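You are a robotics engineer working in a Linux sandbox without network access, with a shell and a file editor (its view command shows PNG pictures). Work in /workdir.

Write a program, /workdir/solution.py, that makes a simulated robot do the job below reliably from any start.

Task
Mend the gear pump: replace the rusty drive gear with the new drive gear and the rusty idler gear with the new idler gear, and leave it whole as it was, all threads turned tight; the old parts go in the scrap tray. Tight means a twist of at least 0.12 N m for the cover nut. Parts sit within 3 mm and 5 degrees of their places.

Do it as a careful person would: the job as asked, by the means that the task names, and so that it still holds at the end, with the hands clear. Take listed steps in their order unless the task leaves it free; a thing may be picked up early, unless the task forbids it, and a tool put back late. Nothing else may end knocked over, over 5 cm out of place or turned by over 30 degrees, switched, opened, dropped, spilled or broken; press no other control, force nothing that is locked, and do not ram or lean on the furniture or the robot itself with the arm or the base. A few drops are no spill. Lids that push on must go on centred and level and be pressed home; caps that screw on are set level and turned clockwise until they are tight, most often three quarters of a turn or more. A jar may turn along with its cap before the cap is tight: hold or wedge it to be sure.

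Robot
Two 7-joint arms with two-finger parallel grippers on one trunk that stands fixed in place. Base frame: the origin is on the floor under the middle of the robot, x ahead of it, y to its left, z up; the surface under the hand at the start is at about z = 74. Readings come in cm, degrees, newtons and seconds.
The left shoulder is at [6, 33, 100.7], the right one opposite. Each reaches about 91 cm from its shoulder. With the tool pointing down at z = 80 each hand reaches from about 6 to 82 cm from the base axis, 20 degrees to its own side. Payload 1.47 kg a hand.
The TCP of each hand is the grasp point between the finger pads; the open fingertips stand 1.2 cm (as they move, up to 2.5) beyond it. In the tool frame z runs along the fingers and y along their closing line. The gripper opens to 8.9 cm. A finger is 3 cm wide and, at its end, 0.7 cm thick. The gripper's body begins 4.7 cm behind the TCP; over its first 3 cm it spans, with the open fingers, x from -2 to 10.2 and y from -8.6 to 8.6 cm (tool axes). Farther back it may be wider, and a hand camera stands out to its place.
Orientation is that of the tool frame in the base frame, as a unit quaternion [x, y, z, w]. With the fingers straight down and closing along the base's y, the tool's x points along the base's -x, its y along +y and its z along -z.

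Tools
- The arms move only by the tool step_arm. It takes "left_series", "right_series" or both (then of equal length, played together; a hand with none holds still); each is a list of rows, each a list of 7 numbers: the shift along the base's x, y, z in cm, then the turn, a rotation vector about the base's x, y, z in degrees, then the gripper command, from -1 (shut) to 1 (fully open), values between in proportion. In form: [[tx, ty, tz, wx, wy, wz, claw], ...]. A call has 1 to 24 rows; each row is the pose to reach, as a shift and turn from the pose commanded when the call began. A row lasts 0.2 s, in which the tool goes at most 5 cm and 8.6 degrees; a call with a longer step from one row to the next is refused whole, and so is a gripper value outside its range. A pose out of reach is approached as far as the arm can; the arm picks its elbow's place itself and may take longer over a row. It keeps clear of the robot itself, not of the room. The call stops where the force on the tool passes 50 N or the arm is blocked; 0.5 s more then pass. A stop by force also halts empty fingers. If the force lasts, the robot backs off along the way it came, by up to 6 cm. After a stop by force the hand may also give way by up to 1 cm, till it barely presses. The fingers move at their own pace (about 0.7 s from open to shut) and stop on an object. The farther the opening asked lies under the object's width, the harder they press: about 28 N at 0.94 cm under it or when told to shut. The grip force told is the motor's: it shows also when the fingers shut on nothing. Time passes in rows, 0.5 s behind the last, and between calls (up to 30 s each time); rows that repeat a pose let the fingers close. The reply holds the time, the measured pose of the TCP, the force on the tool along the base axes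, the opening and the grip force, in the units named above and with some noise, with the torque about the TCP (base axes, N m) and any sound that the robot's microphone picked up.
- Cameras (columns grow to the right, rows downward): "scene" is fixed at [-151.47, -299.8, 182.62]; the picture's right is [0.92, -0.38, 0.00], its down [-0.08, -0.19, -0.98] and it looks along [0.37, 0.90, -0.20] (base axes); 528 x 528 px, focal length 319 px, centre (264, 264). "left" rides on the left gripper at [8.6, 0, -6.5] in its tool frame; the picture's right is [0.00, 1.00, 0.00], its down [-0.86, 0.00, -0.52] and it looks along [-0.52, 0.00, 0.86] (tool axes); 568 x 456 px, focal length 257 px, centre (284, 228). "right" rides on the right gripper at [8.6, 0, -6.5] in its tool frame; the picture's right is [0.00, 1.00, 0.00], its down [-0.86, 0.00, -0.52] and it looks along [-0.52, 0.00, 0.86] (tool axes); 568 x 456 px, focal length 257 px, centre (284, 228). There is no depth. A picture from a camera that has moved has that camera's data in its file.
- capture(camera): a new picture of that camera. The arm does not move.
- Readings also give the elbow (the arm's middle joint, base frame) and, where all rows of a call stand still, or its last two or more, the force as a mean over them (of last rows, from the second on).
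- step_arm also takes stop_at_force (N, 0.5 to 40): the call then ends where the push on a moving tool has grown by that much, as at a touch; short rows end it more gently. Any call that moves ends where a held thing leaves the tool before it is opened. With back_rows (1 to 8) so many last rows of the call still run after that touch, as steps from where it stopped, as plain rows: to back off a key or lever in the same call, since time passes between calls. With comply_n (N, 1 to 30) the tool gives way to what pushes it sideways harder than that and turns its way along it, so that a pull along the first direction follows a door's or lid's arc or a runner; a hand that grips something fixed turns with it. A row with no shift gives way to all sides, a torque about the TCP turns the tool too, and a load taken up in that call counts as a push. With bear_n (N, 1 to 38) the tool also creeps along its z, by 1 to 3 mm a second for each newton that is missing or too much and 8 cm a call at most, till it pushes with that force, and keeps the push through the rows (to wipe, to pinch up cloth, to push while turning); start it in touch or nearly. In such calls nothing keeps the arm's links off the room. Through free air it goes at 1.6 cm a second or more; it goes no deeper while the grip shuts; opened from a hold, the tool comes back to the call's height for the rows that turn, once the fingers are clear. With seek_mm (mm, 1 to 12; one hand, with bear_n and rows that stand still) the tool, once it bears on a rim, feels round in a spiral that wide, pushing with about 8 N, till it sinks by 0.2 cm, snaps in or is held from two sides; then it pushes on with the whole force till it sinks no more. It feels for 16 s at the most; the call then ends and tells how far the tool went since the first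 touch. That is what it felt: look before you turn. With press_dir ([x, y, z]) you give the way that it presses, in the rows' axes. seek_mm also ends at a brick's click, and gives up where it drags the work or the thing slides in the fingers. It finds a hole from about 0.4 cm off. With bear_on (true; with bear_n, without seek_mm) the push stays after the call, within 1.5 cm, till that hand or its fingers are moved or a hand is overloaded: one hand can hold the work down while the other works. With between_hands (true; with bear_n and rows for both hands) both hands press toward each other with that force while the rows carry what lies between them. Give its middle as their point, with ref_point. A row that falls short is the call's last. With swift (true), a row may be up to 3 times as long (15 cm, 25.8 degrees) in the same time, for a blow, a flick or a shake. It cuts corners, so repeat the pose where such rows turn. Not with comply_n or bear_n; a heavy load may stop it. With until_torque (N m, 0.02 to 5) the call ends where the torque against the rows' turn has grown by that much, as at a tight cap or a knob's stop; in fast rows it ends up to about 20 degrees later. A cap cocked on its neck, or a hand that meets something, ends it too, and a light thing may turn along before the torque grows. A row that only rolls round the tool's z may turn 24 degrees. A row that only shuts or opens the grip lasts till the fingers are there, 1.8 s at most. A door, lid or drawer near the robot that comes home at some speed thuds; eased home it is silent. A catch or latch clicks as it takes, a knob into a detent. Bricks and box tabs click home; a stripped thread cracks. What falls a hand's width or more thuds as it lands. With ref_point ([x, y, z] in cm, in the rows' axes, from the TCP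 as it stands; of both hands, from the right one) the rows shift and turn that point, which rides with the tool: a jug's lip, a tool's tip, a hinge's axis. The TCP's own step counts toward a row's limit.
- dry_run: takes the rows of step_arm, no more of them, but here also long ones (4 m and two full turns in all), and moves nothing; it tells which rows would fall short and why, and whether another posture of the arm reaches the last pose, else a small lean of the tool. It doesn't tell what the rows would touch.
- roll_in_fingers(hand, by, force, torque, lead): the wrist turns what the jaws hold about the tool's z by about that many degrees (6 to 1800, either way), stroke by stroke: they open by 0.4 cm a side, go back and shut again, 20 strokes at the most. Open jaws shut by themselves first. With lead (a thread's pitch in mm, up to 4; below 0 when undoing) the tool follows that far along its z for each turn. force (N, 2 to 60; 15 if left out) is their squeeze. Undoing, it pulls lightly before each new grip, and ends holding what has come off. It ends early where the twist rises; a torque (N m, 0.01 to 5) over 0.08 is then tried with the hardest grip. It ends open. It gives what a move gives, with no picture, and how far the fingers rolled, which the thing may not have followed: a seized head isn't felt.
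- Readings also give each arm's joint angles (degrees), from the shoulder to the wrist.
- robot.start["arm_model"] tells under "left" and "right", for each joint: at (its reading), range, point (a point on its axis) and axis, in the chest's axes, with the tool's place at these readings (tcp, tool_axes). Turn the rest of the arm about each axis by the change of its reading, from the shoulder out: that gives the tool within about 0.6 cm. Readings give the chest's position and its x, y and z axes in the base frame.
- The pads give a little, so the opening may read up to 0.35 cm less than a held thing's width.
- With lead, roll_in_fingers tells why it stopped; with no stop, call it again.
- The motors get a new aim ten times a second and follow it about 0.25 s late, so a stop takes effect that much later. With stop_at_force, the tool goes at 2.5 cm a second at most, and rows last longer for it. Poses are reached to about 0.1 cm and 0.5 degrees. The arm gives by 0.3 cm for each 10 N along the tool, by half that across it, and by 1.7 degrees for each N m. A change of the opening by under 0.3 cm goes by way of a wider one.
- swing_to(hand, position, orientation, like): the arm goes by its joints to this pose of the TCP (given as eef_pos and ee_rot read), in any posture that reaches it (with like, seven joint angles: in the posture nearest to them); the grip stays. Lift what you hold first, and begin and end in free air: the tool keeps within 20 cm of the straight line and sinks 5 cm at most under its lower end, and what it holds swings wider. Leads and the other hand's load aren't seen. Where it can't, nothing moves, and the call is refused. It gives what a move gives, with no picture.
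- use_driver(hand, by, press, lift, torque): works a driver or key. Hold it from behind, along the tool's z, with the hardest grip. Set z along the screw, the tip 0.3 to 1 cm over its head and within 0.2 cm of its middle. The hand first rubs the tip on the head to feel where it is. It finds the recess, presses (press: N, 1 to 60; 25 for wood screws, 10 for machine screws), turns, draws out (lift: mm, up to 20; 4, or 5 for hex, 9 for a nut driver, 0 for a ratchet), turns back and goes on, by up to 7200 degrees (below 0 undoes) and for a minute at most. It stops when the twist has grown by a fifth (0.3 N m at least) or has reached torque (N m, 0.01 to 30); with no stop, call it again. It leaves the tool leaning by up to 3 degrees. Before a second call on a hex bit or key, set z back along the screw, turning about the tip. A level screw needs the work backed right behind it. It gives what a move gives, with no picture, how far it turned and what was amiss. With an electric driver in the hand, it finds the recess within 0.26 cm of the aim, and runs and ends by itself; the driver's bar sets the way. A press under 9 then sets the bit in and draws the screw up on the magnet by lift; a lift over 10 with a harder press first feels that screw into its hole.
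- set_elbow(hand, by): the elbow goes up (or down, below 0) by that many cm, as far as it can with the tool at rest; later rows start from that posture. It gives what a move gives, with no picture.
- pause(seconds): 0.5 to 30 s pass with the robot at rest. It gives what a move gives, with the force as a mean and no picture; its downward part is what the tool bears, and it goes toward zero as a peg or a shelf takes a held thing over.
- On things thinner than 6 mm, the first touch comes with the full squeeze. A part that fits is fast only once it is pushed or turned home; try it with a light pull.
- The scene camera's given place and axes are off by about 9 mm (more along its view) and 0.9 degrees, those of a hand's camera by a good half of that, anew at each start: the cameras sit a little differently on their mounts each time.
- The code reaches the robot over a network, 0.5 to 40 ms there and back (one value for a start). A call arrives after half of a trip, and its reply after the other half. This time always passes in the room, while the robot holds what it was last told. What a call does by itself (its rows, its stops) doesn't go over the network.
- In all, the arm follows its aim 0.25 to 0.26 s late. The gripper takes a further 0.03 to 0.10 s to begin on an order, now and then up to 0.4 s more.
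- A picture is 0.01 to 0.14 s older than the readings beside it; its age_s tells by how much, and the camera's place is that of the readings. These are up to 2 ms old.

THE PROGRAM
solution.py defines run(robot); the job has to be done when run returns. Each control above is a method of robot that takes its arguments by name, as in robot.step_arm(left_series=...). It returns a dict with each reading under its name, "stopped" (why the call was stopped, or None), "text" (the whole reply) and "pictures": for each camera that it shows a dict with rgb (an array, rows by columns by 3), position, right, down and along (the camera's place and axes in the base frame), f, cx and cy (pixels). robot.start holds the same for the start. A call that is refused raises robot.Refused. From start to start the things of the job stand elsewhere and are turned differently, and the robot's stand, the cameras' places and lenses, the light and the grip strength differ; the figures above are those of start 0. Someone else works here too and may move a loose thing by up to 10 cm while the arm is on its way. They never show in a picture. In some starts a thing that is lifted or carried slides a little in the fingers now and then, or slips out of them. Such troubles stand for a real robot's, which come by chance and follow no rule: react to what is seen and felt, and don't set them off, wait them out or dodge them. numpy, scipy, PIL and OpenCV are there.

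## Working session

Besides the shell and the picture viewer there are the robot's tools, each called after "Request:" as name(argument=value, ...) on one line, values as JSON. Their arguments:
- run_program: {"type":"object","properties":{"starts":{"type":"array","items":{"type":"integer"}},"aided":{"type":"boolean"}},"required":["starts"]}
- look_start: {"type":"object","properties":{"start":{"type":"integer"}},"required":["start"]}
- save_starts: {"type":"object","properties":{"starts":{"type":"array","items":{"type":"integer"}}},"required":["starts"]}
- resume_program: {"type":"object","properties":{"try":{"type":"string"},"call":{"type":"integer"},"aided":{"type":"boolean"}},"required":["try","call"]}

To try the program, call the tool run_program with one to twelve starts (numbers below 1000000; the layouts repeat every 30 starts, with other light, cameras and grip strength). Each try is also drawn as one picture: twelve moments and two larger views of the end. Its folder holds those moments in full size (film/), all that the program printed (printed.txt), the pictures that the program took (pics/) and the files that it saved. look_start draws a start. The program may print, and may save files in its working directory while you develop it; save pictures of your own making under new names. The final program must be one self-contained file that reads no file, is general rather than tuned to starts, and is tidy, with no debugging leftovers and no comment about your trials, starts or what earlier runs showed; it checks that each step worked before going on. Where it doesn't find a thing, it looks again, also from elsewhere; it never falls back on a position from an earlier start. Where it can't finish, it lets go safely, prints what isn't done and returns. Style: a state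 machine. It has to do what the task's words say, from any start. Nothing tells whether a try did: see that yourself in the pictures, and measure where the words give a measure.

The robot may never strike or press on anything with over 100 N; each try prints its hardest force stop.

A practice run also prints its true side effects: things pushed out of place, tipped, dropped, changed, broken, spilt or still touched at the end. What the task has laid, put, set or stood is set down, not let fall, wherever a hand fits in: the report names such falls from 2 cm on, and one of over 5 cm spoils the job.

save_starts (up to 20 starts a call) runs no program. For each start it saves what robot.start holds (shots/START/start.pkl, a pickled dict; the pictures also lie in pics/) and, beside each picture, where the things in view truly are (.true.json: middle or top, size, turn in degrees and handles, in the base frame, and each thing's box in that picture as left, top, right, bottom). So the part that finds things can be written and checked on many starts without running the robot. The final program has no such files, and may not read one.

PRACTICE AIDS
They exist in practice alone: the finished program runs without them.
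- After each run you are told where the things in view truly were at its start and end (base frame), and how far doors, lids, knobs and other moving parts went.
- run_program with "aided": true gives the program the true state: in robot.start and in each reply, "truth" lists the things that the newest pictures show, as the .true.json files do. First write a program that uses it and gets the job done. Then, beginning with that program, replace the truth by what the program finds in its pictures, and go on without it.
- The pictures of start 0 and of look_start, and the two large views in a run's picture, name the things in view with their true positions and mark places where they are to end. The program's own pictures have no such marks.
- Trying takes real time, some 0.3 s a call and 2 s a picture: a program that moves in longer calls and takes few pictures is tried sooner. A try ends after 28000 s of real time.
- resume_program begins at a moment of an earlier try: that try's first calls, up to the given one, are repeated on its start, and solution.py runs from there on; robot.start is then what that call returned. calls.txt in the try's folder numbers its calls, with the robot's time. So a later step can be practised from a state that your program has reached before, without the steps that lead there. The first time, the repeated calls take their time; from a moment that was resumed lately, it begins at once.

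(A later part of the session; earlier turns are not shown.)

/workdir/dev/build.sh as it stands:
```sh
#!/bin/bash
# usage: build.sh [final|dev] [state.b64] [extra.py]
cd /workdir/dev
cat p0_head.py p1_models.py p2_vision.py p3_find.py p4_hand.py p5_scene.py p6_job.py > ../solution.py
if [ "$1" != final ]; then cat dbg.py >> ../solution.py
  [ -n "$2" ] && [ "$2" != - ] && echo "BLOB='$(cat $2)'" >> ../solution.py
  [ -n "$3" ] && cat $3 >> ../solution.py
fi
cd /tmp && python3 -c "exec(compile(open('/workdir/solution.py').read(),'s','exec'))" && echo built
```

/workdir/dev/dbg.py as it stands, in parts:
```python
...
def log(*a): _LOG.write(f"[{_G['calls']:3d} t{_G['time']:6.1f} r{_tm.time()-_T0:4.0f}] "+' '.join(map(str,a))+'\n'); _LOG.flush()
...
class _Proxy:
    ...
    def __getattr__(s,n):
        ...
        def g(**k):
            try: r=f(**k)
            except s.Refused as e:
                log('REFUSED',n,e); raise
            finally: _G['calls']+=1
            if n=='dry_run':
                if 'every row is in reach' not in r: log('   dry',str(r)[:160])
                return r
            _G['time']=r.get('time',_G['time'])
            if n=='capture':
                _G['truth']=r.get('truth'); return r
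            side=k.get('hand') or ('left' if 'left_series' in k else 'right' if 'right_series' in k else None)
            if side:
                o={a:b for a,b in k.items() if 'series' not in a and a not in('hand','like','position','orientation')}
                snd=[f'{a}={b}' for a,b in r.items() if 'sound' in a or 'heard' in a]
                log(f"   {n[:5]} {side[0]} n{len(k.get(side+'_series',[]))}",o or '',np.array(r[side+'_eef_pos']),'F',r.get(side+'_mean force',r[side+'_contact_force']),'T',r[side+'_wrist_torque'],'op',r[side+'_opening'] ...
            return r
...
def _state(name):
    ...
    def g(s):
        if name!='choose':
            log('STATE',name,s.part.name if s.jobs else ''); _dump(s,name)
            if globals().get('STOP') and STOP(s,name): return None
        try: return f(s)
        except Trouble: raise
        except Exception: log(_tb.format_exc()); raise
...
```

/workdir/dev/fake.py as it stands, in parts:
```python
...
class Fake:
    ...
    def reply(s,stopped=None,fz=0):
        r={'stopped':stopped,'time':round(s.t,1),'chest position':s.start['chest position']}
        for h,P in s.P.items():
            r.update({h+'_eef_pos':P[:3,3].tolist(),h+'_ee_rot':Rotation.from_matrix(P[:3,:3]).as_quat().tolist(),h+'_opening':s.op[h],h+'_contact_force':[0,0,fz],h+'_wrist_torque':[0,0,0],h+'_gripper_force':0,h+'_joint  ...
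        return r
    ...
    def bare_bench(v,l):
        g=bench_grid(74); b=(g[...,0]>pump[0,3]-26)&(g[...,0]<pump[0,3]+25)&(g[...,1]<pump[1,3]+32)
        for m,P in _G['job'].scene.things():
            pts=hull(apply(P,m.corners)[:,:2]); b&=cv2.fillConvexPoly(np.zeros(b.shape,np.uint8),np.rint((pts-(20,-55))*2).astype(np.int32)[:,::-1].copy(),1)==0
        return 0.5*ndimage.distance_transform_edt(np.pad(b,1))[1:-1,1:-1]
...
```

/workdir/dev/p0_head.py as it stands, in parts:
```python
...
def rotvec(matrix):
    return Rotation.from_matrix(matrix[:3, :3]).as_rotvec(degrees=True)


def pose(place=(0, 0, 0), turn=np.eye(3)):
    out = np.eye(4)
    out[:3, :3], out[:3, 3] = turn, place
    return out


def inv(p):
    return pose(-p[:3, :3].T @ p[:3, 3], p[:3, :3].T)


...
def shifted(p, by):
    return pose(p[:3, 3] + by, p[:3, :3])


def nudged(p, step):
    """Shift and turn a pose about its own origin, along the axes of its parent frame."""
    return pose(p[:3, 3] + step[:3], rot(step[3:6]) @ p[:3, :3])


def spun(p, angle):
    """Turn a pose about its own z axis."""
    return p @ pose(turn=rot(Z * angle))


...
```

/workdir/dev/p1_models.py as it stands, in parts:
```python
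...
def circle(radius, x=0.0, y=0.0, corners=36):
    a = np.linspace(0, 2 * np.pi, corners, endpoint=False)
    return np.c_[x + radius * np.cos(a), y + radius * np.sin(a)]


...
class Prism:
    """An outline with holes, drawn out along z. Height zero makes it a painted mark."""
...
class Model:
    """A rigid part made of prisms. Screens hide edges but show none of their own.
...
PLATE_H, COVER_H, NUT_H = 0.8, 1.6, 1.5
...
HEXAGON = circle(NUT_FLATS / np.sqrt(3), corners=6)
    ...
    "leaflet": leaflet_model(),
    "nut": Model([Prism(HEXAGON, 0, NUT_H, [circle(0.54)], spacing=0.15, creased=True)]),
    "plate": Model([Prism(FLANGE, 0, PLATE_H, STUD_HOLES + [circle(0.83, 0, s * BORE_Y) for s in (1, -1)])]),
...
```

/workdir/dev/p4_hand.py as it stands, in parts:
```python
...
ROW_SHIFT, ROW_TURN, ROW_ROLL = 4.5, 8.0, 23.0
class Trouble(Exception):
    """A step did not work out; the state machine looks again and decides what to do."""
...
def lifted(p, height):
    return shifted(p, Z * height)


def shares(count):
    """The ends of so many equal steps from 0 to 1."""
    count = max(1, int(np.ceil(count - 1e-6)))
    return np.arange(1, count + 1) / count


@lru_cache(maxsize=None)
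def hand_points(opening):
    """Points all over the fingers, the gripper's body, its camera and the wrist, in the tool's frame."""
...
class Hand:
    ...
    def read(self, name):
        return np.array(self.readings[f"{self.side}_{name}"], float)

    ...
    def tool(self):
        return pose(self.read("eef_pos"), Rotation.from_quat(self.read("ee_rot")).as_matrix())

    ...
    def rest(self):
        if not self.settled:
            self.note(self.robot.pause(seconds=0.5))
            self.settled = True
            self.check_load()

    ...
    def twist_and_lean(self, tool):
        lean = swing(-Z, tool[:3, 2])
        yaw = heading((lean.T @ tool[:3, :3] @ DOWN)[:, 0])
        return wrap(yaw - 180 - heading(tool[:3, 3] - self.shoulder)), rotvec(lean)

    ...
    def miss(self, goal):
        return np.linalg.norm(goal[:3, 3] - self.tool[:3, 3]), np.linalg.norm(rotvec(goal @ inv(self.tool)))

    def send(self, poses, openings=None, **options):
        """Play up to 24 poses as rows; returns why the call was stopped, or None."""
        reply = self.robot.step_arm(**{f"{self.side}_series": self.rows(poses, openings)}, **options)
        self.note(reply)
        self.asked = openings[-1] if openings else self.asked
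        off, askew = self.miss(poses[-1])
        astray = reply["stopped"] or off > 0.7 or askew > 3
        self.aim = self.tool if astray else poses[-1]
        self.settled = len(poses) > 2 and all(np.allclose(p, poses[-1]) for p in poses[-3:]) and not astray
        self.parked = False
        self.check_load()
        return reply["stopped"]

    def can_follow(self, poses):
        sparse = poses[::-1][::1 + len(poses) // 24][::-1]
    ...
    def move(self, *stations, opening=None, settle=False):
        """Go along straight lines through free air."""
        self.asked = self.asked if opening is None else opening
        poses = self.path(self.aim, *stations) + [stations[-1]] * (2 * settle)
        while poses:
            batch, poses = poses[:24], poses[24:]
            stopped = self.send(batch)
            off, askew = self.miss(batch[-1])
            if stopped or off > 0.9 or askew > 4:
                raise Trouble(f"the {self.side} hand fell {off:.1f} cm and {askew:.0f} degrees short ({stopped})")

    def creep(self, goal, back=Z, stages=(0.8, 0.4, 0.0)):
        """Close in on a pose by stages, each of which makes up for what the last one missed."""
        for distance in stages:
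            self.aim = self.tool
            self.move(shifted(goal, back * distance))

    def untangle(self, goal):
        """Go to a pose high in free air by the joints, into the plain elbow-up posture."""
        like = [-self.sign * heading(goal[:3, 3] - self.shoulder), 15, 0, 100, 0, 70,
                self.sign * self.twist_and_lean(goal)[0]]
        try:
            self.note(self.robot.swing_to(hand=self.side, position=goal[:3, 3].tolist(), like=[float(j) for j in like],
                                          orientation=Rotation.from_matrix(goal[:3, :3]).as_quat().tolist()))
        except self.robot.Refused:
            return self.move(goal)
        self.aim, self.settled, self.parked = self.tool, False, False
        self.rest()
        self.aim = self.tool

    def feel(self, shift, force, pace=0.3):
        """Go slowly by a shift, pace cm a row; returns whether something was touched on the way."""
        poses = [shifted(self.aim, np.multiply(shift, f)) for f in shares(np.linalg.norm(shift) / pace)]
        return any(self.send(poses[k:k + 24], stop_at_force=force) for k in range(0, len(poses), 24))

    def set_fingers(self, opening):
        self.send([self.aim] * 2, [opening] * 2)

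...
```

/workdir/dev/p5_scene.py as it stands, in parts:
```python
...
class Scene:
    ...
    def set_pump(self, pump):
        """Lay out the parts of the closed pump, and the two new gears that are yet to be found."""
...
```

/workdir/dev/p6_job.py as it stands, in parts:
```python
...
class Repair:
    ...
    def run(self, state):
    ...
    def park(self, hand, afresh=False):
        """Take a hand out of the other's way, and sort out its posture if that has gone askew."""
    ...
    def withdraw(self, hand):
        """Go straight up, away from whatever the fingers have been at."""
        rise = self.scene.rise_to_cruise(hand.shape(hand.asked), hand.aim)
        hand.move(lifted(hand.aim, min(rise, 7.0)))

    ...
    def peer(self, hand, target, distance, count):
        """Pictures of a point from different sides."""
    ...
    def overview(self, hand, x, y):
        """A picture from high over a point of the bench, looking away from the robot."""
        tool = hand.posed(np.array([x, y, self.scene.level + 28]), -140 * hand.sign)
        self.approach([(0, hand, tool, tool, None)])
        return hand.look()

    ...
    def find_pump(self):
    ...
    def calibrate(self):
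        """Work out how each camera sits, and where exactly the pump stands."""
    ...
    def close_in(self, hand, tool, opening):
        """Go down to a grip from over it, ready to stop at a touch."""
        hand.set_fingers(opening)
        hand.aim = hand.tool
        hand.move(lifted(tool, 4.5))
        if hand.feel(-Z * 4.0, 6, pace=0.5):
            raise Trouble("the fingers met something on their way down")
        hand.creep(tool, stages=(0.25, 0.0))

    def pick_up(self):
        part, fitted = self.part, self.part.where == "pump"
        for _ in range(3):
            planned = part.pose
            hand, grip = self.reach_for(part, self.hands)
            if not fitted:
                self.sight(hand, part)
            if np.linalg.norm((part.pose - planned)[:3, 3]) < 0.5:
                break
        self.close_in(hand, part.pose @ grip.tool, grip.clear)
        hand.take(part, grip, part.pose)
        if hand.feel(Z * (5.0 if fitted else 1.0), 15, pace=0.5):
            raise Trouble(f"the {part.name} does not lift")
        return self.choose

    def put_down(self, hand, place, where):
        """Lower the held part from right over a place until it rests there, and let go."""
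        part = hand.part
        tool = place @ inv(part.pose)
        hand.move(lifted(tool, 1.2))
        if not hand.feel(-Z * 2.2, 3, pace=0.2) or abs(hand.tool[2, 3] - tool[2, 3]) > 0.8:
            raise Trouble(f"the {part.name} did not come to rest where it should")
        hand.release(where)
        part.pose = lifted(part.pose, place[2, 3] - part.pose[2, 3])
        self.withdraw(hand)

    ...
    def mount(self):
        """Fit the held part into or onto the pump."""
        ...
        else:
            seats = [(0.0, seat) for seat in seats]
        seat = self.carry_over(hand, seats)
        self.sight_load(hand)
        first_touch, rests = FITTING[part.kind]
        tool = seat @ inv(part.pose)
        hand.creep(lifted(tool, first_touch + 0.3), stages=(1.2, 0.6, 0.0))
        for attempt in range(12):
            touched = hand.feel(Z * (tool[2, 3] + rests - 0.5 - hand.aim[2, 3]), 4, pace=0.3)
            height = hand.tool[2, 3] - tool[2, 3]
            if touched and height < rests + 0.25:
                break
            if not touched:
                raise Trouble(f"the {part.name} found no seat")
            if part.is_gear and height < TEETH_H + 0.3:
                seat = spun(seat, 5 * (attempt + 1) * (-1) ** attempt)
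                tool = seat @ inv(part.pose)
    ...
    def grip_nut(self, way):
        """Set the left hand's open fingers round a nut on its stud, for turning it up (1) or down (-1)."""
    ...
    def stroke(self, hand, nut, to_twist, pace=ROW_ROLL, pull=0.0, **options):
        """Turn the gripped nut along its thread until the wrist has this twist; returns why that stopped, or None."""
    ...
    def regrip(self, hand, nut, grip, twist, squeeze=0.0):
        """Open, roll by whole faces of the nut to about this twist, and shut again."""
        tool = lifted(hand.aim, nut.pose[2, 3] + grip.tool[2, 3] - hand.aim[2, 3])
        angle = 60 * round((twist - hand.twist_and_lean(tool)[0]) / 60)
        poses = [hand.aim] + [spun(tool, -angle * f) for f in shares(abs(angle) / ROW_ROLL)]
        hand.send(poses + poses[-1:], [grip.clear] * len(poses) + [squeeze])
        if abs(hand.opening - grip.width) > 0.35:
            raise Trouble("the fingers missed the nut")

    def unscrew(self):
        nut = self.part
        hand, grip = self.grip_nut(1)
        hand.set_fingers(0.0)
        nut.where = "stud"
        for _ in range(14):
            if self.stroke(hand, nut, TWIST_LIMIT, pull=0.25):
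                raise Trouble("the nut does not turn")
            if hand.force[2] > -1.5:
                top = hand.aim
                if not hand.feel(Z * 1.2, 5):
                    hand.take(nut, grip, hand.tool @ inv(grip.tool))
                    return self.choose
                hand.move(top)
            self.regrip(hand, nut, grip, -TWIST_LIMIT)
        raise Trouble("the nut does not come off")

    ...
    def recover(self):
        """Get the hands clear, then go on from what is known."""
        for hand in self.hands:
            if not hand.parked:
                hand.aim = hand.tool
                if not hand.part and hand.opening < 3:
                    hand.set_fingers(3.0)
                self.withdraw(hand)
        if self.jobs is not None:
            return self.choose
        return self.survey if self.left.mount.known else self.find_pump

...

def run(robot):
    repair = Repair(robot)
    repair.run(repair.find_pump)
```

```bash
cd /workdir/dev && python3 - <<'E'
s=open('p1_models.py').read()
s=s.replace('''    "nut": Model([Prism(HEXAGON, 0, NUT_H, [circle(0.54)], spacing=0.15, creased=True)]),''',
'''    "nut": Model([Prism(0.976 * HEXAGON, 0.035, NUT_H - 0.035, [circle(0.53)], spacing=0.15, creased=True)],
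                 solids=[Prism(HEXAGON, 0, NUT_H)]),''')
open('p1_models.py','w').write(s)

s=open('p4_hand.py').read()
s=s.replace('''        off, askew = self.miss(poses[-1])
        astray = reply["stopped"] or off > 0.7 or askew > 3
        self.aim = self.tool if astray else poses[-1]
''','''        off, askew = self.miss(poses[-1])
        astray = reply["stopped"] or off > 0.7 or askew > 3
        if not astray:
            self.aim = poses[-1]
        elif "row's line" in (reply["stopped"] or ""):
            self.aim = nearest_on_way([self.aim, *poses], self.tool)
        else:
            self.aim = self.tool
''')
s=s.replace('''@lru_cache(maxsize=None)
def hand_points''','''def difference(goal, p):
    """The shift and turn that take a pose to a goal."""
    return np.r_[goal[:3, 3] - p[:3, 3], rotvec(goal @ inv(p))]


def nearest_on_way(poses, tool):
    way = [nudged(a, difference(b, a) * f) for a, b in zip(poses, poses[1:]) for f in (0, *shares(20))]
    return min(way, key=lambda p: np.linalg.norm(difference(tool, p) * (1, 1, 1, 0.1, 0.1, 0.1)))


@lru_cache(maxsize=None)
def hand_points''')
s=s.replace('''                raise Trouble(f"the {self.side} hand fell {off:.1f} cm and {askew:.0f} degrees short ({stopped})")

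    def creep(self, goal, back=Z, stages=(0.8, 0.4, 0.0)):
        """Close in on a pose by stages, each of which makes up for what the last one missed."""
        for distance in stages:
            self.aim = self.tool
            self.move(shifted(goal, back * distance))
''','''                raise Trouble(f"the {self.side} hand fell {off:.1f} cm and {askew:.0f} degrees short ({stopped})")

    def creep(self, goal, stages, back=Z):
        """Close in on a pose by stages, each of which makes up for most of what the last one missed."""
        allowance = difference(self.aim, self.tool) * (np.linalg.norm(difference(goal, self.tool)[:3]) < 1.5)
        for distance in stages:
            station = shifted(goal, back * distance)
            self.move(nudged(station, allowance))
            allowance += 0.8 * difference(station, self.tool)
''')
s=s.replace('''        self.aim, self.settled, self.parked = self.tool, False, False
        self.rest()
        self.aim = self.tool
''','''        self.aim = goal if self.miss(goal)[0] < 0.7 else self.tool
        self.settled = self.parked = False
''')
open('p4_hand.py','w').write(s)

s=open('p6_job.py').read()
s=s.replace('''        hand.aim = hand.tool
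        hand.move(lifted(tool, 4.5))
        if hand.feel(-Z * 4.0, 6, pace=0.5):
            raise Trouble("the fingers met something on their way down")
        hand.creep(tool, stages=(0.25, 0.0))
''','''        if hand.feel(lifted(tool, 0.6), 6, pace=0.5):
            raise Trouble("the fingers met something on their way down")
        hand.creep(tool, stages=(0.3, 0.0))
''')
s=s.replace("hand.feel(Z * (5.0 if fitted else 1.0), 15, pace=0.5)","hand.feel(lifted(hand.aim, 5.0 if fitted else 1.0), 15, pace=0.5)")
s=s.replace("hand.feel(-Z * 2.2, 3, pace=0.2)","hand.feel(lifted(tool, -1.0), 3, pace=0.2)")
s=s.replace("hand.feel(Z * (tool[2, 3] + rests - 0.5 - hand.aim[2, 3]), 4, pace=0.3)","hand.feel(lifted(hand.aim, tool[2, 3] + rests - 0.5 - hand.aim[2, 3]), 4, pace=0.3)")
s=s.replace("hand.feel(Z * 1.2, 5)","hand.feel(lifted(top, 1.2), 5)")
s=s.replace('''        tool = lifted(hand.aim, nut.pose[2, 3] + grip.tool[2, 3] - hand.aim[2, 3])
        angle = 60 * round((twist - hand.twist_and_lean(tool)[0]) / 60)
        poses = [hand.aim] + [spun(tool, -angle * f) for f in shares(abs(angle) / ROW_ROLL)]
''','''        rise = nut.pose[2, 3] + grip.tool[2, 3] - hand.aim[2, 3]
        angle = 60 * round((twist - hand.twist_and_lean(hand.aim)[0]) / 60)
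        poses = [lifted(spun(hand.aim, -angle * f), rise * f) for f in (0, *shares(abs(angle) / ROW_ROLL))]
''')
s=s.replace("                hand.aim = hand.tool\n                if not hand.part","                if not hand.part")
open('p6_job.py','w').write(s)
s=open('p4_hand.py').read()
s=s.replace('''    def feel(self, shift, force, pace=0.3):
        """Go slowly by a shift, pace cm a row; returns whether something was touched on the way."""
        poses = [shifted(self.aim, np.multiply(shift, f)) for f in shares(np.linalg.norm(shift) / pace)]
''','''    def feel(self, goal, force, pace=0.3):
        """Go slowly to a pose, pace cm a row; returns whether something was touched on the way."""
        step = difference(goal, self.aim)
        count = max(np.linalg.norm(step[:3]) / pace, np.linalg.norm(step[3:]) / ROW_TURN)
        poses = [nudged(self.aim, step * f) for f in shares(count)]
''')
open('p4_hand.py','w').write(s)
s=open('dbg.py').read()
s=s.replace("            if globals().get('STOP')","            if _tm.time()-_T0>globals().get('LIMIT',1700): log('TIME LIMIT'); return None\n            if globals().get('STOP')")
s=s.replace("def run(robot):\n    robot=_Proxy","Repair.PATIENCE=3\ndef run(robot):\n    robot=_Proxy")
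s=s.replace("(r['stopped'] or '')[:110]","(r['stopped'] or '').replace('the force on the tool changed by as much as was asked; the commanded pose now','FORCE;')[:150]")
open('dbg.py','w').write(s)
E
cat > x1.py <<'E'
def SCRIPT(j):
    L=j.left; sc=j.scene
    found=[f for v in j.views for f in find_pump(v,74)]; sc.set_pump(max(found,key=lambda f:f[1])[0])
    j.park(j.right,afresh=True); j.park(L,afresh=True)
    x,y,_=m=sc.pump[:3,3]; w=j.overview(L,x-6,y+16); views=j.peer(L,m+Z*7,12,4)+[w]
    pump,s=calibrate(views,sc.pump); L.mount.known=True; sc.set_pump(pump); sc.bare=bare_bench(views+j.views,sc.level)
    nut=sc.nuts[1]; j.jobs=[(nut,'bench')]
    hand,grip=j.grip_nut(1); hand.set_fingers(0.0)
    def tw(): return hand.twist_and_lean(hand.tool)[0]
    t0=tw(); log('twist0',t0)
    for k in range(6):
        j.stroke(hand,nut,hand.twist_and_lean(hand.aim)[0]+3,3); log('undo',round(tw()-t0,1))
    j.stroke(hand,nut,t0+200); log('undo',round(tw()-t0,1))
    j.stroke(hand,nut,t0+30); 
    r=j.stroke(hand,nut,t0-25,3,until_torque=0.1); log('tight .1',r,round(tw()-t0,1)); log(hand.readings['text']); hand.rest()
    for k in range(10):
        j.stroke(hand,nut,hand.twist_and_lean(hand.aim)[0]-2,2); log('tight',round(tw()-t0,1))
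    j.stroke(hand,nut,t0+200)
    r=j.stroke(hand,nut,t0-40,8,until_torque=0.15); log('tight .15 pace 8',r,round(tw()-t0,1)); log(hand.readings['text'])
    hand.set_fingers(3.0); j.withdraw(hand)
    j.jobs=[(sc.nuts[0],'bench'),(sc.nuts[0],'pump')]
    j.run(j.choose)
E
./build.sh dev; python3 fake.py 0 | head; ./build.sh dev - x1.py
```

```text
built
== layout 0 None
t581.6 The pump is mended.
   robot time 582 calls 400 pics 44 cpu 6
built
```

Request:
run_program(starts=[4], aided=true)

```text
start 4: the program ran to its end; ended at 267 s after 145 calls; force stops 0; side effects: none; picture: runs/012_start4/film.png
truly, at the start (base frame, cm): new drive gear middle [47.3, 26.1, 78.7], turned 28.0 degrees; new idler gear middle [61.3, 12.6, 77.4], turned -70.0 degrees; wear plate middle [51.0, 13.5, 80.9], turned -90.0 degrees; pump cover middle [51.0, 13.5, 82.4], turned -90.0 degrees; cover nut middle [51.0, 19.3, 83.7], turned -90.0 degrees; cover nut middle [51.0, 7.7, 83.7], turned -90.0 degrees; rusty drive gear middle [51.0, 15.3, 80.3], turned -90.0 degrees; scrap top [40.0, -12.5, 74.4], turned -90.0 degrees; scrap tray middle [40.0, -12.5, 75.7], turned -90.0 degrees
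truly, at the end (base frame, cm): new drive gear middle [47.3, 26.1, 78.7], turned 28.0 degrees; new idler gear middle [61.3, 12.6, 77.4], turned -70.0 degrees; wear plate middle [51.0, 13.5, 80.9], turned -90.0 degrees; pump cover middle [51.0, 13.5, 82.4], turned -90.0 degrees; cover nut middle [51.0, 19.3, 83.7], turned 76.0 degrees; cover nut middle [51.0, 7.7, 83.7], turned -95.0 degrees; rusty drive gear middle [51.0, 15.3, 80.3], turned -90.0 degrees; scrap top [40.0, -12.5, 74.4], turned -90.0 degrees; turning holder middle [44.3, -83.2, 78.3], turned -90.0 degrees
t267.4 The pump is mended.
```

```bash
cd /workdir/runs/012_start4; sed -n '18,$p' log.txt | cut -c1-300 | sed 's/ j \[[^]]*\]//'
```

```text
[ 27 t  34.5 r  44]   LOOK 6 left
[ 27 t  34.5 r  44]   REFIT cover nut  score 0.64 change [-0.   -0.    0.05] [ 0.  -0.   1.4] mid [50.98  7.69 83.77] y1.4 t0.0 TRUE [51.0, 19.3, 83.7] y-90.0 t0 | [51.0, 7.7, 83.7] y-90.0 t0
[ 28 t  36.8 r  46]    step_ l n2  [50.85  7.61 91.25] F [-0.07, 0.04, -0.1] T [0.02, 0.01, 0.02] op 2.96 0.1 
[ 29 t  39.3 r  49]    step_ l n10 {'stop_at_force': 6} [50.94  7.71 86.43] F [-0.3, -0.3, -0.4] T [0.01, -0.03, -0.01] op 2.96 0.0 
[ 30 t  40.0 r  49]    step_ l n1  [51.09  7.75 86.26] F [-1.0, -0.1, -0.1] T [0.01, -0.01, 0.02] op 2.96 0.1 
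[ 31 t  40.8 r  50]    step_ l n1  [50.99  7.71 85.84] F [0.1, 0.2, 0.4] T [-0.01, 0.02, -0.01] op 2.96 0.0 
[ 32 t  42.1 r  55]    step_ l n2  [51.01  7.71 85.86] F [0.6, -0.39, 0.13] T [0.0, 0.13, -0.05] op 1.73 27.9 
[ 32 t  42.1 r  55] twist0 -89.33703240075066
[ 33 t  42.9 r  59]    step_ l n1  [51.01  7.71 85.86] F [4.7, -0.4, 0.1] T [0.03, 0.02, -0.06] op 1.73 28.2 
[ 33 t  42.9 r  59] undo 2.9
[ 34 t  43.6 r  62]    step_ l n1  [51.01  7.71 85.86] F [0.6, -0.2, 1.1] T [-0.03, 0.03, -0.05] op 1.73 27.8 
[ 34 t  43.6 r  62] undo 6.0
[ 35 t  44.3 r  65]    step_ l n1  [51.01  7.72 85.86] F [1.5, -0.6, 1.0] T [-0.01, -0.05, 0.02] op 1.73 28.7 
[ 35 t  44.3 r  65] undo 9.0
[ 36 t  45.1 r  68]    step_ l n1  [51.01  7.71 85.86] F [-1.0, 2.4, 1.0] T [0.03, 0.0, 0.0] op 1.73 28.1 
[ 36 t  45.1 r  68] undo 12.1
[ 37 t  45.8 r  71]    step_ l n1  [51.01  7.71 85.86] F [-0.1, 1.3, 0.8] T [0.0, -0.05, -0.01] op 1.73 28.0 
[ 37 t  45.8 r  71] undo 15.0
[ 38 t  46.5 r  72]    step_ l n1  [51.01  7.71 85.86] F [1.2, 1.9, 0.5] T [-0.01, 0.05, 0.02] op 1.73 27.6 
[ 38 t  46.5 r  72] undo 18.4
[ 39 t  48.7 r  77]    step_ l n8  [50.98  7.68 85.94] F [3.9, 1.4, 0.3] T [-0.03, 0.02, -0.01] op 1.73 28.2 
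[ 39 t  48.7 r  77] undo 200.4
[ 40 t  50.9 r  83]    step_ l n8  [51.02  7.71 85.86] F [2.4, 1.9, 0.2] T [0.0, -0.01, 0.04] op 1.68 27.6 
[ 41 t  54.0 r  93]    step_ l n19 {'until_torque': 0.1} [51.04  7.71 85.84] F [0.6, 1.2, -0.3] T [-0.01, 0.03, -0.07] op 1.68 27.9 stopped in row 11 (left hand): the torque grew by the amount asked; the commanded pose is now the measured one
[ 41 t  54.0 r  93] tight .1 True -0.3
[ 41 t  54.0 r  93] time: 54.0
left_eef_pos: [51.04, 7.71, 85.84]
left_ee_rot: [-0.508, 0.861, 0.003, 0.001]
left_contact_force: [0.6, 1.2, -0.3]
left_wrist_torque: [-0.01, 0.03, -0.07]
left_opening: 1.68
left_gripper_force: 27.9
left_joint angles: [68.5, 21.6, -42.2, 114.4, 18.1, 50.9, -102.2]
left_elbow: [14.98, 21.08, 126.16]
right_eef_pos: [41.99, -48.0, 104.99]
right_ee_rot: [0.98, -0.197, 0.0, 0.0]
right_contact_force: [-0.4, -0.6, -1.3]
right_wrist_torque: [-0.03, 0.0, -0.04]
right_opening: 8.88
right_gripper_force: 0.1
right_joint angles: [-21.5, -17.3, -1.0, 121.0, -0.3, 76.4, 0.3]
right_elbow: [2.38, -31.7, 129.95]
left joints allow a turn about the tool's z of: [80.0, -300.0]
chest position: [-0.01, -0.0, 100.71]
chest axes: [[1.0, 0.0, 0.0], [0.0, 1.0, 0.0], [0.0, 0.0, 1.0]]
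head pan, tilt: [6.1, 55.9]
stopped in row 11 (left hand): the torque grew by the amount asked; the commanded pose is now the measured one
[ 43 t  55.8 r 100]    step_ l n1  [51.04  7.71 85.84] F [1.0, 0.9, 1.5] T [-0.01, 0.0, 0.1] op 1.68 27.9 
[ 43 t  55.8 r 100] tight -1.6
[ 44 t  56.5 r 103]    step_ l n1  [51.04  7.71 85.84] F [-1.3, 1.2, 1.8] T [-0.02, -0.01, 0.16] op 1.68 28.3 
[ 44 t  56.5 r 103] tight -3.6
[ 45 t  57.2 r 106]    step_ l n1  [51.04  7.71 85.84] F [0.9, -0.6, 0.6] T [-0.03, -0.05, 0.08] op 1.68 28.0 
[ 45 t  57.2 r 106] tight -5.6
[ 46 t  58.0 r 108]    step_ l n1  [51.04  7.71 85.84] F [1.2, -0.4, -0.3] T [0.07, 0.0, 0.21] op 1.68 28.1 
[ 46 t  58.0 r 108] tight -7.5
[ 47 t  58.7 r 110]    step_ l n1  [51.04  7.71 85.84] F [-1.7, 0.1, 1.6] T [-0.05, 0.05, 0.26] op 1.68 28.3 
[ 47 t  58.7 r 110] tight -9.6
[ 48 t  59.4 r 113]    step_ l n1  [51.04  7.71 85.84] F [1.0, -0.6, 0.2] T [0.04, -0.03, 0.2] op 1.68 27.9 
[ 48 t  59.4 r 113] tight -11.5
[ 49 t  60.2 r 115]    step_ l n1  [51.04  7.71 85.84] F [0.9, -0.9, -1.1] T [0.02, 0.0, 0.19] op 1.74 28.1 
[ 49 t  60.2 r 115] tight -13.5
[ 50 t  60.9 r 117]    step_ l n1  [51.04  7.71 85.84] F [0.4, -1.0, 0.9] T [0.09, -0.01, 0.25] op 1.74 27.7 
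[ 50 t  60.9 r 117] tight -15.2
[ 51 t  61.7 r 119]    step_ l n1  [51.04  7.71 85.84] F [-0.6, 0.0, -0.3] T [-0.04, 0.03, 0.43] op 1.74 28.3 
[ 51 t  61.7 r 119] tight -17.3
[ 52 t  62.4 r 121]    step_ l n1  [51.04  7.71 85.84] F [0.1, 1.6, 0.4] T [0.06, 0.03, 0.36] op 1.74 27.9 
[ 52 t  62.4 r 121] tight -19.3
[ 53 t  65.0 r 129]    step_ l n10  [51.    7.67 85.91] F [-2.6, 0.6, 0.2] T [0.04, 0.01, 0.01] op 1.68 27.9 
[ 54 t  70.4 r 144]    step_ l n24 {'until_torque': 0.15} [50.99  7.7  85.86] F [0.0, -0.5, -0.3] T [-0.01, -0.03, 0.01] op 1.68 28.2 
[ 55 t  71.6 r 149]    step_ l n6 {'until_torque': 0.15} [51.    7.7  85.86] F [1.1, 0.2, -0.3] T [-0.03, 0.09, -0.16] op 1.68 27.8 stopped in row 3 (left hand): the torque grew by the amount asked; the commanded pose is now the measured one
[ 55 t  71.6 r 149] tight .15 pace 8 True -6.3
[ 55 t  71.6 r 149] time: 71.6
left_eef_pos: [51.0, 7.7, 85.86]
left_ee_rot: [-0.462, 0.887, 0.004, 0.003]
left_contact_force: [1.1, 0.2, -0.3]
left_wrist_torque: [-0.03, 0.09, -0.16]
left_opening: 1.68
left_gripper_force: 27.8
left_joint angles: [66.7, 20.8, -40.0, 114.6, 16.5, 50.4, -107.1]
left_elbow: [14.74, 21.44, 126.63]
right_eef_pos: [41.99, -48.0, 104.99]
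right_ee_rot: [0.98, -0.197, 0.0, 0.0]
right_contact_force: [-0.4, -1.2, 0.2]
right_wrist_torque: [0.03, 0.0, 0.0]
right_opening: 8.88
right_gripper_force: 0.0
right_joint angles: [-21.5, -17.3, -1.0, 121.0, -0.3, 76.4, 0.3]
right_elbow: [2.38, -31.7, 129.95]
left joints allow a turn about the tool's z of: [70.0, -310.0]
chest position: [-0.01, -0.0, 100.71]
chest axes: [[1.0, 0.0, 0.0], [0.0, 1.0, 0.0], [0.0, 0.0, 1.0]]
head pan, tilt: [6.1, 55.9]
stopped in row 3 (left hand): the torque grew by the amount asked; the commanded pose is now the measured one
[ 56 t  72.7 r 151]    step_ l n2  [51.    7.7  85.85] F [0.21, 0.21, -0.15] T [-0.01, 0.0, -0.01] op 3.02 0.1 
[ 57 t  73.4 r 151]    step_ l n1  [51.14  7.67 90.08] F [-0.2, -1.0, 0.0] T [0.05, -0.01, 0.01] op 3.02 0.0 
[ 57 t  73.4 r 151] STATE unscrew cover nut
[ 58 t  74.2 r 152]    step_ l n1  [51.16  7.69 90.07] F [-0.07, 0.49, -0.24] T [0.01, 0.02, -0.03] op 3.02 0.1 
[ 60 t  75.4 r 153]    step_ l n3  [51.08 19.49 91.28] F [-1.2, -0.2, -0.5] T [0.01, 0.0, 0.03] op 8.87 0.2 
[ 62 t  76.4 r 155]   LOOK 7 left
[ 62 t  76.4 r 155]   REFIT cover nut  score 0.64 change [ 0.02 -0.02 -0.01] [ 0.  -0.  -2.9] mid [51.01 19.28 83.71] y-2.9 t0.0 TRUE [51.0, 19.3, 83.7] y-90.0 t0 | [51.0, 7.7, 83.7] y-95.0 t0
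[ 63 t  78.1 r 156]    step_ l n2  [51.13 19.51 91.31] F [0.1, -0.02, -0.26] T [-0.03, 0.0, 0.02] op 2.98 0.1 
[ 64 t  80.6 r 157]    step_ l n10 {'stop_at_force': 6} [50.96 19.33 86.39] F [-0.3, -0.1, -0.1] T [0.02, -0.02, 0.0] op 2.98 0.0 
[ 65 t  81.3 r 158]    step_ l n1  [50.98 19.26 86.21] F [0.4, -0.3, -0.3] T [-0.01, 0.03, -0.02] op 2.98 0.0 
[ 66 t  82.1 r 158]    step_ l n1  [51.03 19.25 85.83] F [0.0, 0.4, 0.3] T [-0.02, 0.0, -0.01] op 2.98 0.0 
[ 67 t  83.4 r 161]    step_ l n2  [50.99 19.27 85.83] F [-1.68, 0.6, 0.34] T [0.06, 0.03, 0.1] op 1.7 27.9 
[ 68 t  87.0 r 166]    step_ l n15  [51.   19.3  85.93] F [-2.36, 2.37, -3.7] T [-0.08, -0.05, -0.03] op 1.67 28.2 
[ 69 t  92.1 r 170]    step_ l n16  [51.03 19.3  85.89] F [0.0, 1.4, -0.2] T [0.09, 0.02, -0.02] op 1.67 28.0 
[ 70 t  96.1 r 180]    step_ l n17  [51.04 19.29 86.01] F [2.27, 0.89, -7.58] T [0.01, -0.04, 0.02] op 1.67 28.1 
[ 71 t 101.0 r 183]    step_ l n16  [51.03 19.33 86.07] F [0.3, 0.5, 0.4] T [0.02, -0.03, 0.0] op 1.74 28.7 
[ 72 t 105.0 r 190]    step_ l n17  [51.01 19.28 86.22] F [1.4, 0.34, -5.07] T [0.06, -0.02, -0.03] op 1.74 28.2 
[ 73 t 110.1 r 196]    step_ l n16  [51.03 19.31 86.2 ] F [-0.4, 0.5, 0.0] T [-0.02, 0.01, -0.05] op 1.67 28.2 
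[ 74 t 114.1 r 203]    step_ l n17  [51.01 19.29 86.34] F [1.26, 0.43, -5.57] T [0.03, -0.02, 0.05] op 1.67 27.9 
[ 75 t 119.2 r 208]    step_ l n16  [51.02 19.31 86.35] F [-2.4, -0.6, 1.1] T [0.0, 0.12, 0.0] op 1.67 27.9 
[ 76 t 123.2 r 215]    step_ l n17  [51.03 19.31 86.46] F [2.74, 0.63, -7.69] T [-0.02, -0.09, -0.03] op 1.67 27.9 
[ 77 t 128.3 r 219]    step_ l n16  [51.04 19.32 86.41] F [-0.2, 1.5, 0.3] T [0.05, 0.0, 0.0] op 1.67 27.5 
[ 78 t 132.3 r 227]    step_ l n17  [51.02 19.28 86.55] F [2.17, 0.39, -7.44] T [-0.01, -0.02, -0.01] op 1.67 27.8 
[ 79 t 137.8 r 233]    step_ l n16  [51.06 19.33 86.5 ] F [-0.6, 1.0, 0.8] T [0.05, -0.02, 0.01] op 1.67 28.1 
[ 80 t 141.8 r 239]    step_ l n17  [51.06 19.26 86.65] F [1.51, 0.51, -6.09] T [0.01, -0.03, 0.04] op 1.67 27.8 
[ 81 t 146.8 r 244]    step_ l n16  [51.06 19.33 86.63] F [-0.1, 0.8, 1.0] T [0.07, 0.03, 0.0] op 1.67 28.5 
[ 82 t 150.7 r 251]    step_ l n17  [51.04 19.35 87.09] F [0.12, 0.0, -0.32] T [0.02, -0.01, 0.0] op 1.67 28.2 
[ 83 t 152.0 r 253]    step_ l n4 {'stop_at_force': 5} [51.05 19.29 88.26] F [-0.2, 0.8, -0.2] T [-0.02, 0.01, 0.0] op 1.67 28.4 
[ 84 t 153.0 r 254]    step_ l n2  [51.04 19.3  88.24] F [-0.03, -0.04, 0.0] T [-0.01, 0.0, 0.0] op 1.67 27.9 
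[ 84 t 153.0 r 254] STATE set_aside cover nut
[ 86 t 155.5 r 258]    step_ l n8  [37.92 13.05 90.46] F [0.3, 0.4, 0.4] T [-0.01, 0.03, 0.01] op 1.67 27.7 
[ 88 t 156.5 r 261]   LOOK 8 left
[ 88 t 156.5 r 261]   REFIT cover nut held score 0.62 change [ 0.07 -0.02 -0.03] [-0.1  2.  -1.7] mid [37.94 13.06 88.36] y-177.8 t2.0 TRUE [37.9, 13.1, 88.3] y31.0 t0 | [51.0, 7.7, 83.7] y-95.0 t0
[ 89 t 157.8 r 263]    step_ l n3  [38.03 13.   77.86] F [1.1, 1.6, -0.3] T [-0.02, 0.02, 0.02] op 1.67 27.9 
[ 90 t 159.9 r 266]    step_ l n11 {'stop_at_force': 3} [38.1  13.07 76.88] F [0.3, -0.2, 0.5] T [-0.01, -0.01, 0.01] op 1.67 28.0 stopped in row 8 (left hand): FORCE; lies on the row's line, as far along as the tool got
[ 91 t 161.1 r 267]    step_ l n2  [37.98 13.05 76.89] F [0.24, 0.06, -0.33] T [-0.01, 0.0, -0.01] op 3.04 0.0 
[ 92 t 162.1 r 268]    step_ l n2  [37.87 13.   84.03] F [-0.5, 0.9, -0.3] T [-0.01, 0.01, -0.01] op 3.04 0.1 
[ 92 t 162.1 r 268] STATE pick_up cover nut
[ 94 t 163.3 r 269]    step_ l n1  [37.9  12.94 82.53] F [0.1, 0.1, -0.6] T [0.0, 0.01, 0.0] op 8.87 0.0 
[ 96 t 164.4 r 271]   LOOK 9 left
[ 96 t 164.4 r 271]   REFIT cover nut  score 0.68 change [-0.04  0.01  0.  ] [ 0. -0. -1.] mid [38.01 13.05 74.82] y179.4 t0.1 TRUE [38.0, 13.1, 74.7] y29.0 t0 | [51.0, 7.7, 83.7] y-95.0 t0
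[ 97 t 165.9 r 272]    step_ l n2  [37.91 12.93 82.53] F [0.05, -0.06, -0.06] T [0.0, -0.02, 0.03] op 2.96 0.1 
[ 98 t 168.4 r 274]    step_ l n10 {'stop_at_force': 6} [38.   13.02 77.55] F [0.3, -0.2, -0.7] T [-0.05, 0.04, -0.02] op 2.96 0.0 
[ 99 t 169.1 r 275]    step_ l n1  [38.   13.01 77.25] F [0.0, 0.4, -0.8] T [-0.03, 0.02, 0.0] op 2.96 0.1 
[100 t 169.9 r 275]    step_ l n1  [38.01 13.07 76.81] F [0.1, -0.1, 0.1] T [-0.01, 0.03, -0.01] op 2.96 0.0 
[101 t 171.2 r 277]    step_ l n2  [38.01 13.05 76.81] F [0.2, -0.09, 0.17] T [0.01, 0.01, 0.03] op 1.71 27.9 
[102 t 172.2 r 278]    step_ l n2 {'stop_at_force': 15} [38.02 13.05 77.93] F [-0.2, -0.3, -0.4] T [-0.01, 0.03, 0.02] op 1.71 27.4 
[102 t 172.2 r 278] STATE mount cover nut
[104 t 174.8 r 282]    step_ l n10  [51.16 19.3  90.4 ] F [-0.3, 0.4, -1.3] T [0.01, -0.01, -0.02] op 1.71 28.3 
[106 t 175.8 r 285]   LOOK 10 left
[106 t 175.8 r 285]   REFIT cover nut held score 0.60 change [-0.02 -0.02  0.01] [-0.1  2.3 -1.2] mid [51.17 19.24 88.41] y-118.6 t2.4 TRUE [51.1, 19.3, 88.3] y90.0 t0 | [51.0, 7.7, 83.7] y-95.0 t0
[107 t 176.7 r 286]    step_ l n1  [51.02 19.39 88.64] F [-0.4, 1.0, -0.2] T [0.03, 0.0, 0.01] op 1.66 28.0 
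[108 t 177.4 r 287]    step_ l n1  [50.91 19.41 88.03] F [-0.8, -0.4, 0.2] T [0.0, 0.01, -0.02] op 1.66 28.0 
[109 t 178.1 r 288]    step_ l n1  [50.93 19.56 87.44] F [-0.2, 0.7, -0.1] T [0.0, 0.01, 0.0] op 1.66 27.8 
[110 t 179.6 r 290]    step_ l n4 {'stop_at_force': 4} [50.97 19.39 86.66] F [-0.2, -1.0, -0.8] T [0.0, -0.03, -0.03] op 1.66 28.1 stopped in row 4 (left hand): FORCE; lies on the row's line, as far along as the tool got
[111 t 180.7 r 291]    step_ l n2  [50.97 19.39 86.66] F [0.02, -0.27, -0.14] T [0.02, 0.02, -0.01] op 3.02 0.0 
[111 t 180.7 r 291] STATE tighten cover nut
[112 t 181.5 r 291]    step_ l n1  [50.93 19.55 90.14] F [0.0, -0.4, 0.1] T [0.02, 0.05, -0.02] op 3.02 0.1 
[114 t 182.8 r 292]    step_ l n1  [51.07 19.25 92.34] F [0.6, 0.4, -0.2] T [-0.03, 0.02, -0.03] op 8.89 0.1 
[116 t 183.8 r 294]   LOOK 11 left
[116 t 183.8 r 294]   REFIT cover nut  score 0.62 change [-0.   -0.   -0.02] [ 0.  -0.  -1.1] mid [50.99 19.3  84.7 ] y-121.1 t0.0 TRUE [51.0, 19.3, 84.6] y89.0 t0 | [51.0, 7.7, 83.7] y-95.0 t0
[117 t 185.7 r 296]    step_ l n2  [51.06 19.24 92.33] F [-0.04, 0.05, 0.17] T [0.01, 0.01, 0.0] op 2.92 0.1 
[118 t 188.2 r 298]    step_ l n10 {'stop_at_force': 6} [51.04 19.29 87.41] F [0.6, -0.5, 0.2] T [0.01, 0.03, -0.01] op 2.92 0.0 
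[119 t 189.0 r 299]    step_ l n1  [51.01 19.38 87.12] F [0.2, 0.1, 0.5] T [-0.01, -0.01, -0.01] op 2.92 0.1 
[120 t 189.7 r 299]    step_ l n1  [50.93 19.24 86.75] F [0.2, -0.6, 0.9] T [0.0, -0.04, 0.04] op 2.92 0.0 
[121 t 191.1 r 301]    step_ l n2  [50.99 19.26 86.76] F [1.12, 0.89, -0.17] T [0.01, -0.02, 0.03] op 1.71 27.6 
[122 t 194.2 r 306]    step_ l n13 {'until_torque': 0.15} [50.99 19.31 86.64] F [3.8, 0.2, -0.1] T [-0.01, 0.06, 0.04] op 1.71 28.0 
[123 t 198.9 r 311]    step_ l n16  [51.   19.29 86.75] F [1.2, 0.5, 1.0] T [0.01, -0.05, 0.03] op 1.71 27.9 
[124 t 202.3 r 318]    step_ l n14 {'until_torque': 0.15} [51.01 19.31 86.6 ] F [4.0, 1.7, -0.8] T [0.02, -0.17, 0.06] op 1.71 28.0 
[125 t 206.8 r 322]    step_ l n16  [50.99 19.3  86.65] F [1.5, 2.1, 0.8] T [0.04, -0.01, 0.02] op 1.71 27.7 
[126 t 210.1 r 327]    step_ l n14 {'until_torque': 0.15} [50.97 19.29 86.52] F [2.5, 2.4, 2.7] T [-0.03, -0.12, 0.02] op 1.71 27.4 
[127 t 214.7 r 331]    step_ l n16  [51.   19.27 86.47] F [2.5, 1.1, 0.7] T [0.02, -0.05, -0.01] op 1.71 27.4 
[128 t 218.0 r 337]    step_ l n14 {'until_torque': 0.15} [51.03 19.31 86.34] F [4.5, 2.0, 0.6] T [-0.08, -0.02, 0.02] op 1.71 27.6 
[129 t 222.6 r 341]    step_ l n16  [51.01 19.27 86.44] F [2.8, 0.3, 1.7] T [0.07, -0.1, -0.02] op 1.71 28.1 
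[130 t 225.9 r 346]    step_ l n14 {'until_torque': 0.15} [51.02 19.32 86.31] F [3.0, 0.9, 1.3] T [-0.02, -0.17, 0.0] op 1.71 28.0 
[131 t 230.4 r 350]    step_ l n16  [51.05 19.23 86.24] F [2.0, 1.0, 0.3] T [0.0, -0.06, -0.03] op 1.71 28.6 
[132 t 233.9 r 356]    step_ l n14 {'until_torque': 0.15} [51.06 19.32 86.09] F [4.3, 3.5, 0.5] T [0.1, -0.2, 0.03] op 1.71 28.0 
[133 t 239.3 r 364]    step_ l n16  [50.99 19.29 86.06] F [2.5, 1.0, 0.3] T [-0.03, -0.04, 0.0] op 1.71 28.2 
[134 t 244.6 r 378]    step_ l n24 {'until_torque': 0.15} [51.  19.3 86. ] F [0.5, 3.0, 0.8] T [0.0, -0.02, 0.0] op 1.71 28.3 
[135 t 249.9 r 390]    step_ l n24 {'until_torque': 0.15} [51.01 19.3  85.94] F [0.0, 3.9, 0.8] T [-0.03, -0.04, -0.02] op 1.71 27.2 
[136 t 250.9 r 392]    step_ l n2 {'until_torque': 0.15} [51.   19.31 85.94] F [3.6, 1.0, 0.3] T [0.01, -0.02, -0.02] op 1.71 27.7 
[137 t 255.8 r 397]    step_ l n16  [50.96 19.36 86.02] F [1.2, 0.2, 0.2] T [-0.01, -0.03, 0.04] op 1.73 27.7 
[138 t 259.6 r 408]    step_ l n24 {'until_torque': 0.15} [51.03 19.34 85.98] F [1.2, 0.9, 0.8] T [0.14, 0.04, -0.14] op 1.68 28.1 stopped in row 16 (left hand): the torque grew by the amount asked; the commanded pose is now the measured one
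[139 t 260.7 r 410]    step_ l n2  [51.03 19.34 85.98] F [0.37, 0.37, -0.04] T [-0.01, -0.01, -0.01] op 3.05 0.1 
[140 t 261.4 r 411]    step_ l n1  [51.04 19.35 90.06] F [0.0, -0.1, -0.3] T [0.0, 0.0, -0.03] op 3.05 0.0 
[142 t 262.5 r 413]   LOOK 12 left
[142 t 262.5 r 413]   REFIT cover nut  score 0.67 change [ 0.02 -0.02  0.01] [0.  0.  2.8] mid [51.01 19.28 83.81] y-130.5 t0.0 TRUE [51.0, 19.3, 83.7] y76.0 t0 | [51.0, 7.7, 83.7] y-95.0 t0
[142 t 262.5 r 413] STATE finish 
[144 t 265.2 r 415]    step_ l n10  [ 42.05  48.05 105.18] F [-0.2, -0.1, -0.9] T [0.04, 0.01, -0.02] op 8.88 0.1 
[145 t 267.4 r 417]    swing l n0  [ 41.97  47.99 105.05] F [-0.1, 0.1, -0.7] T [0.0, 0.0, 0.0] op 8.88 0.1 
[145 t 267.4 r 417] PRINT The pump is mended.
```

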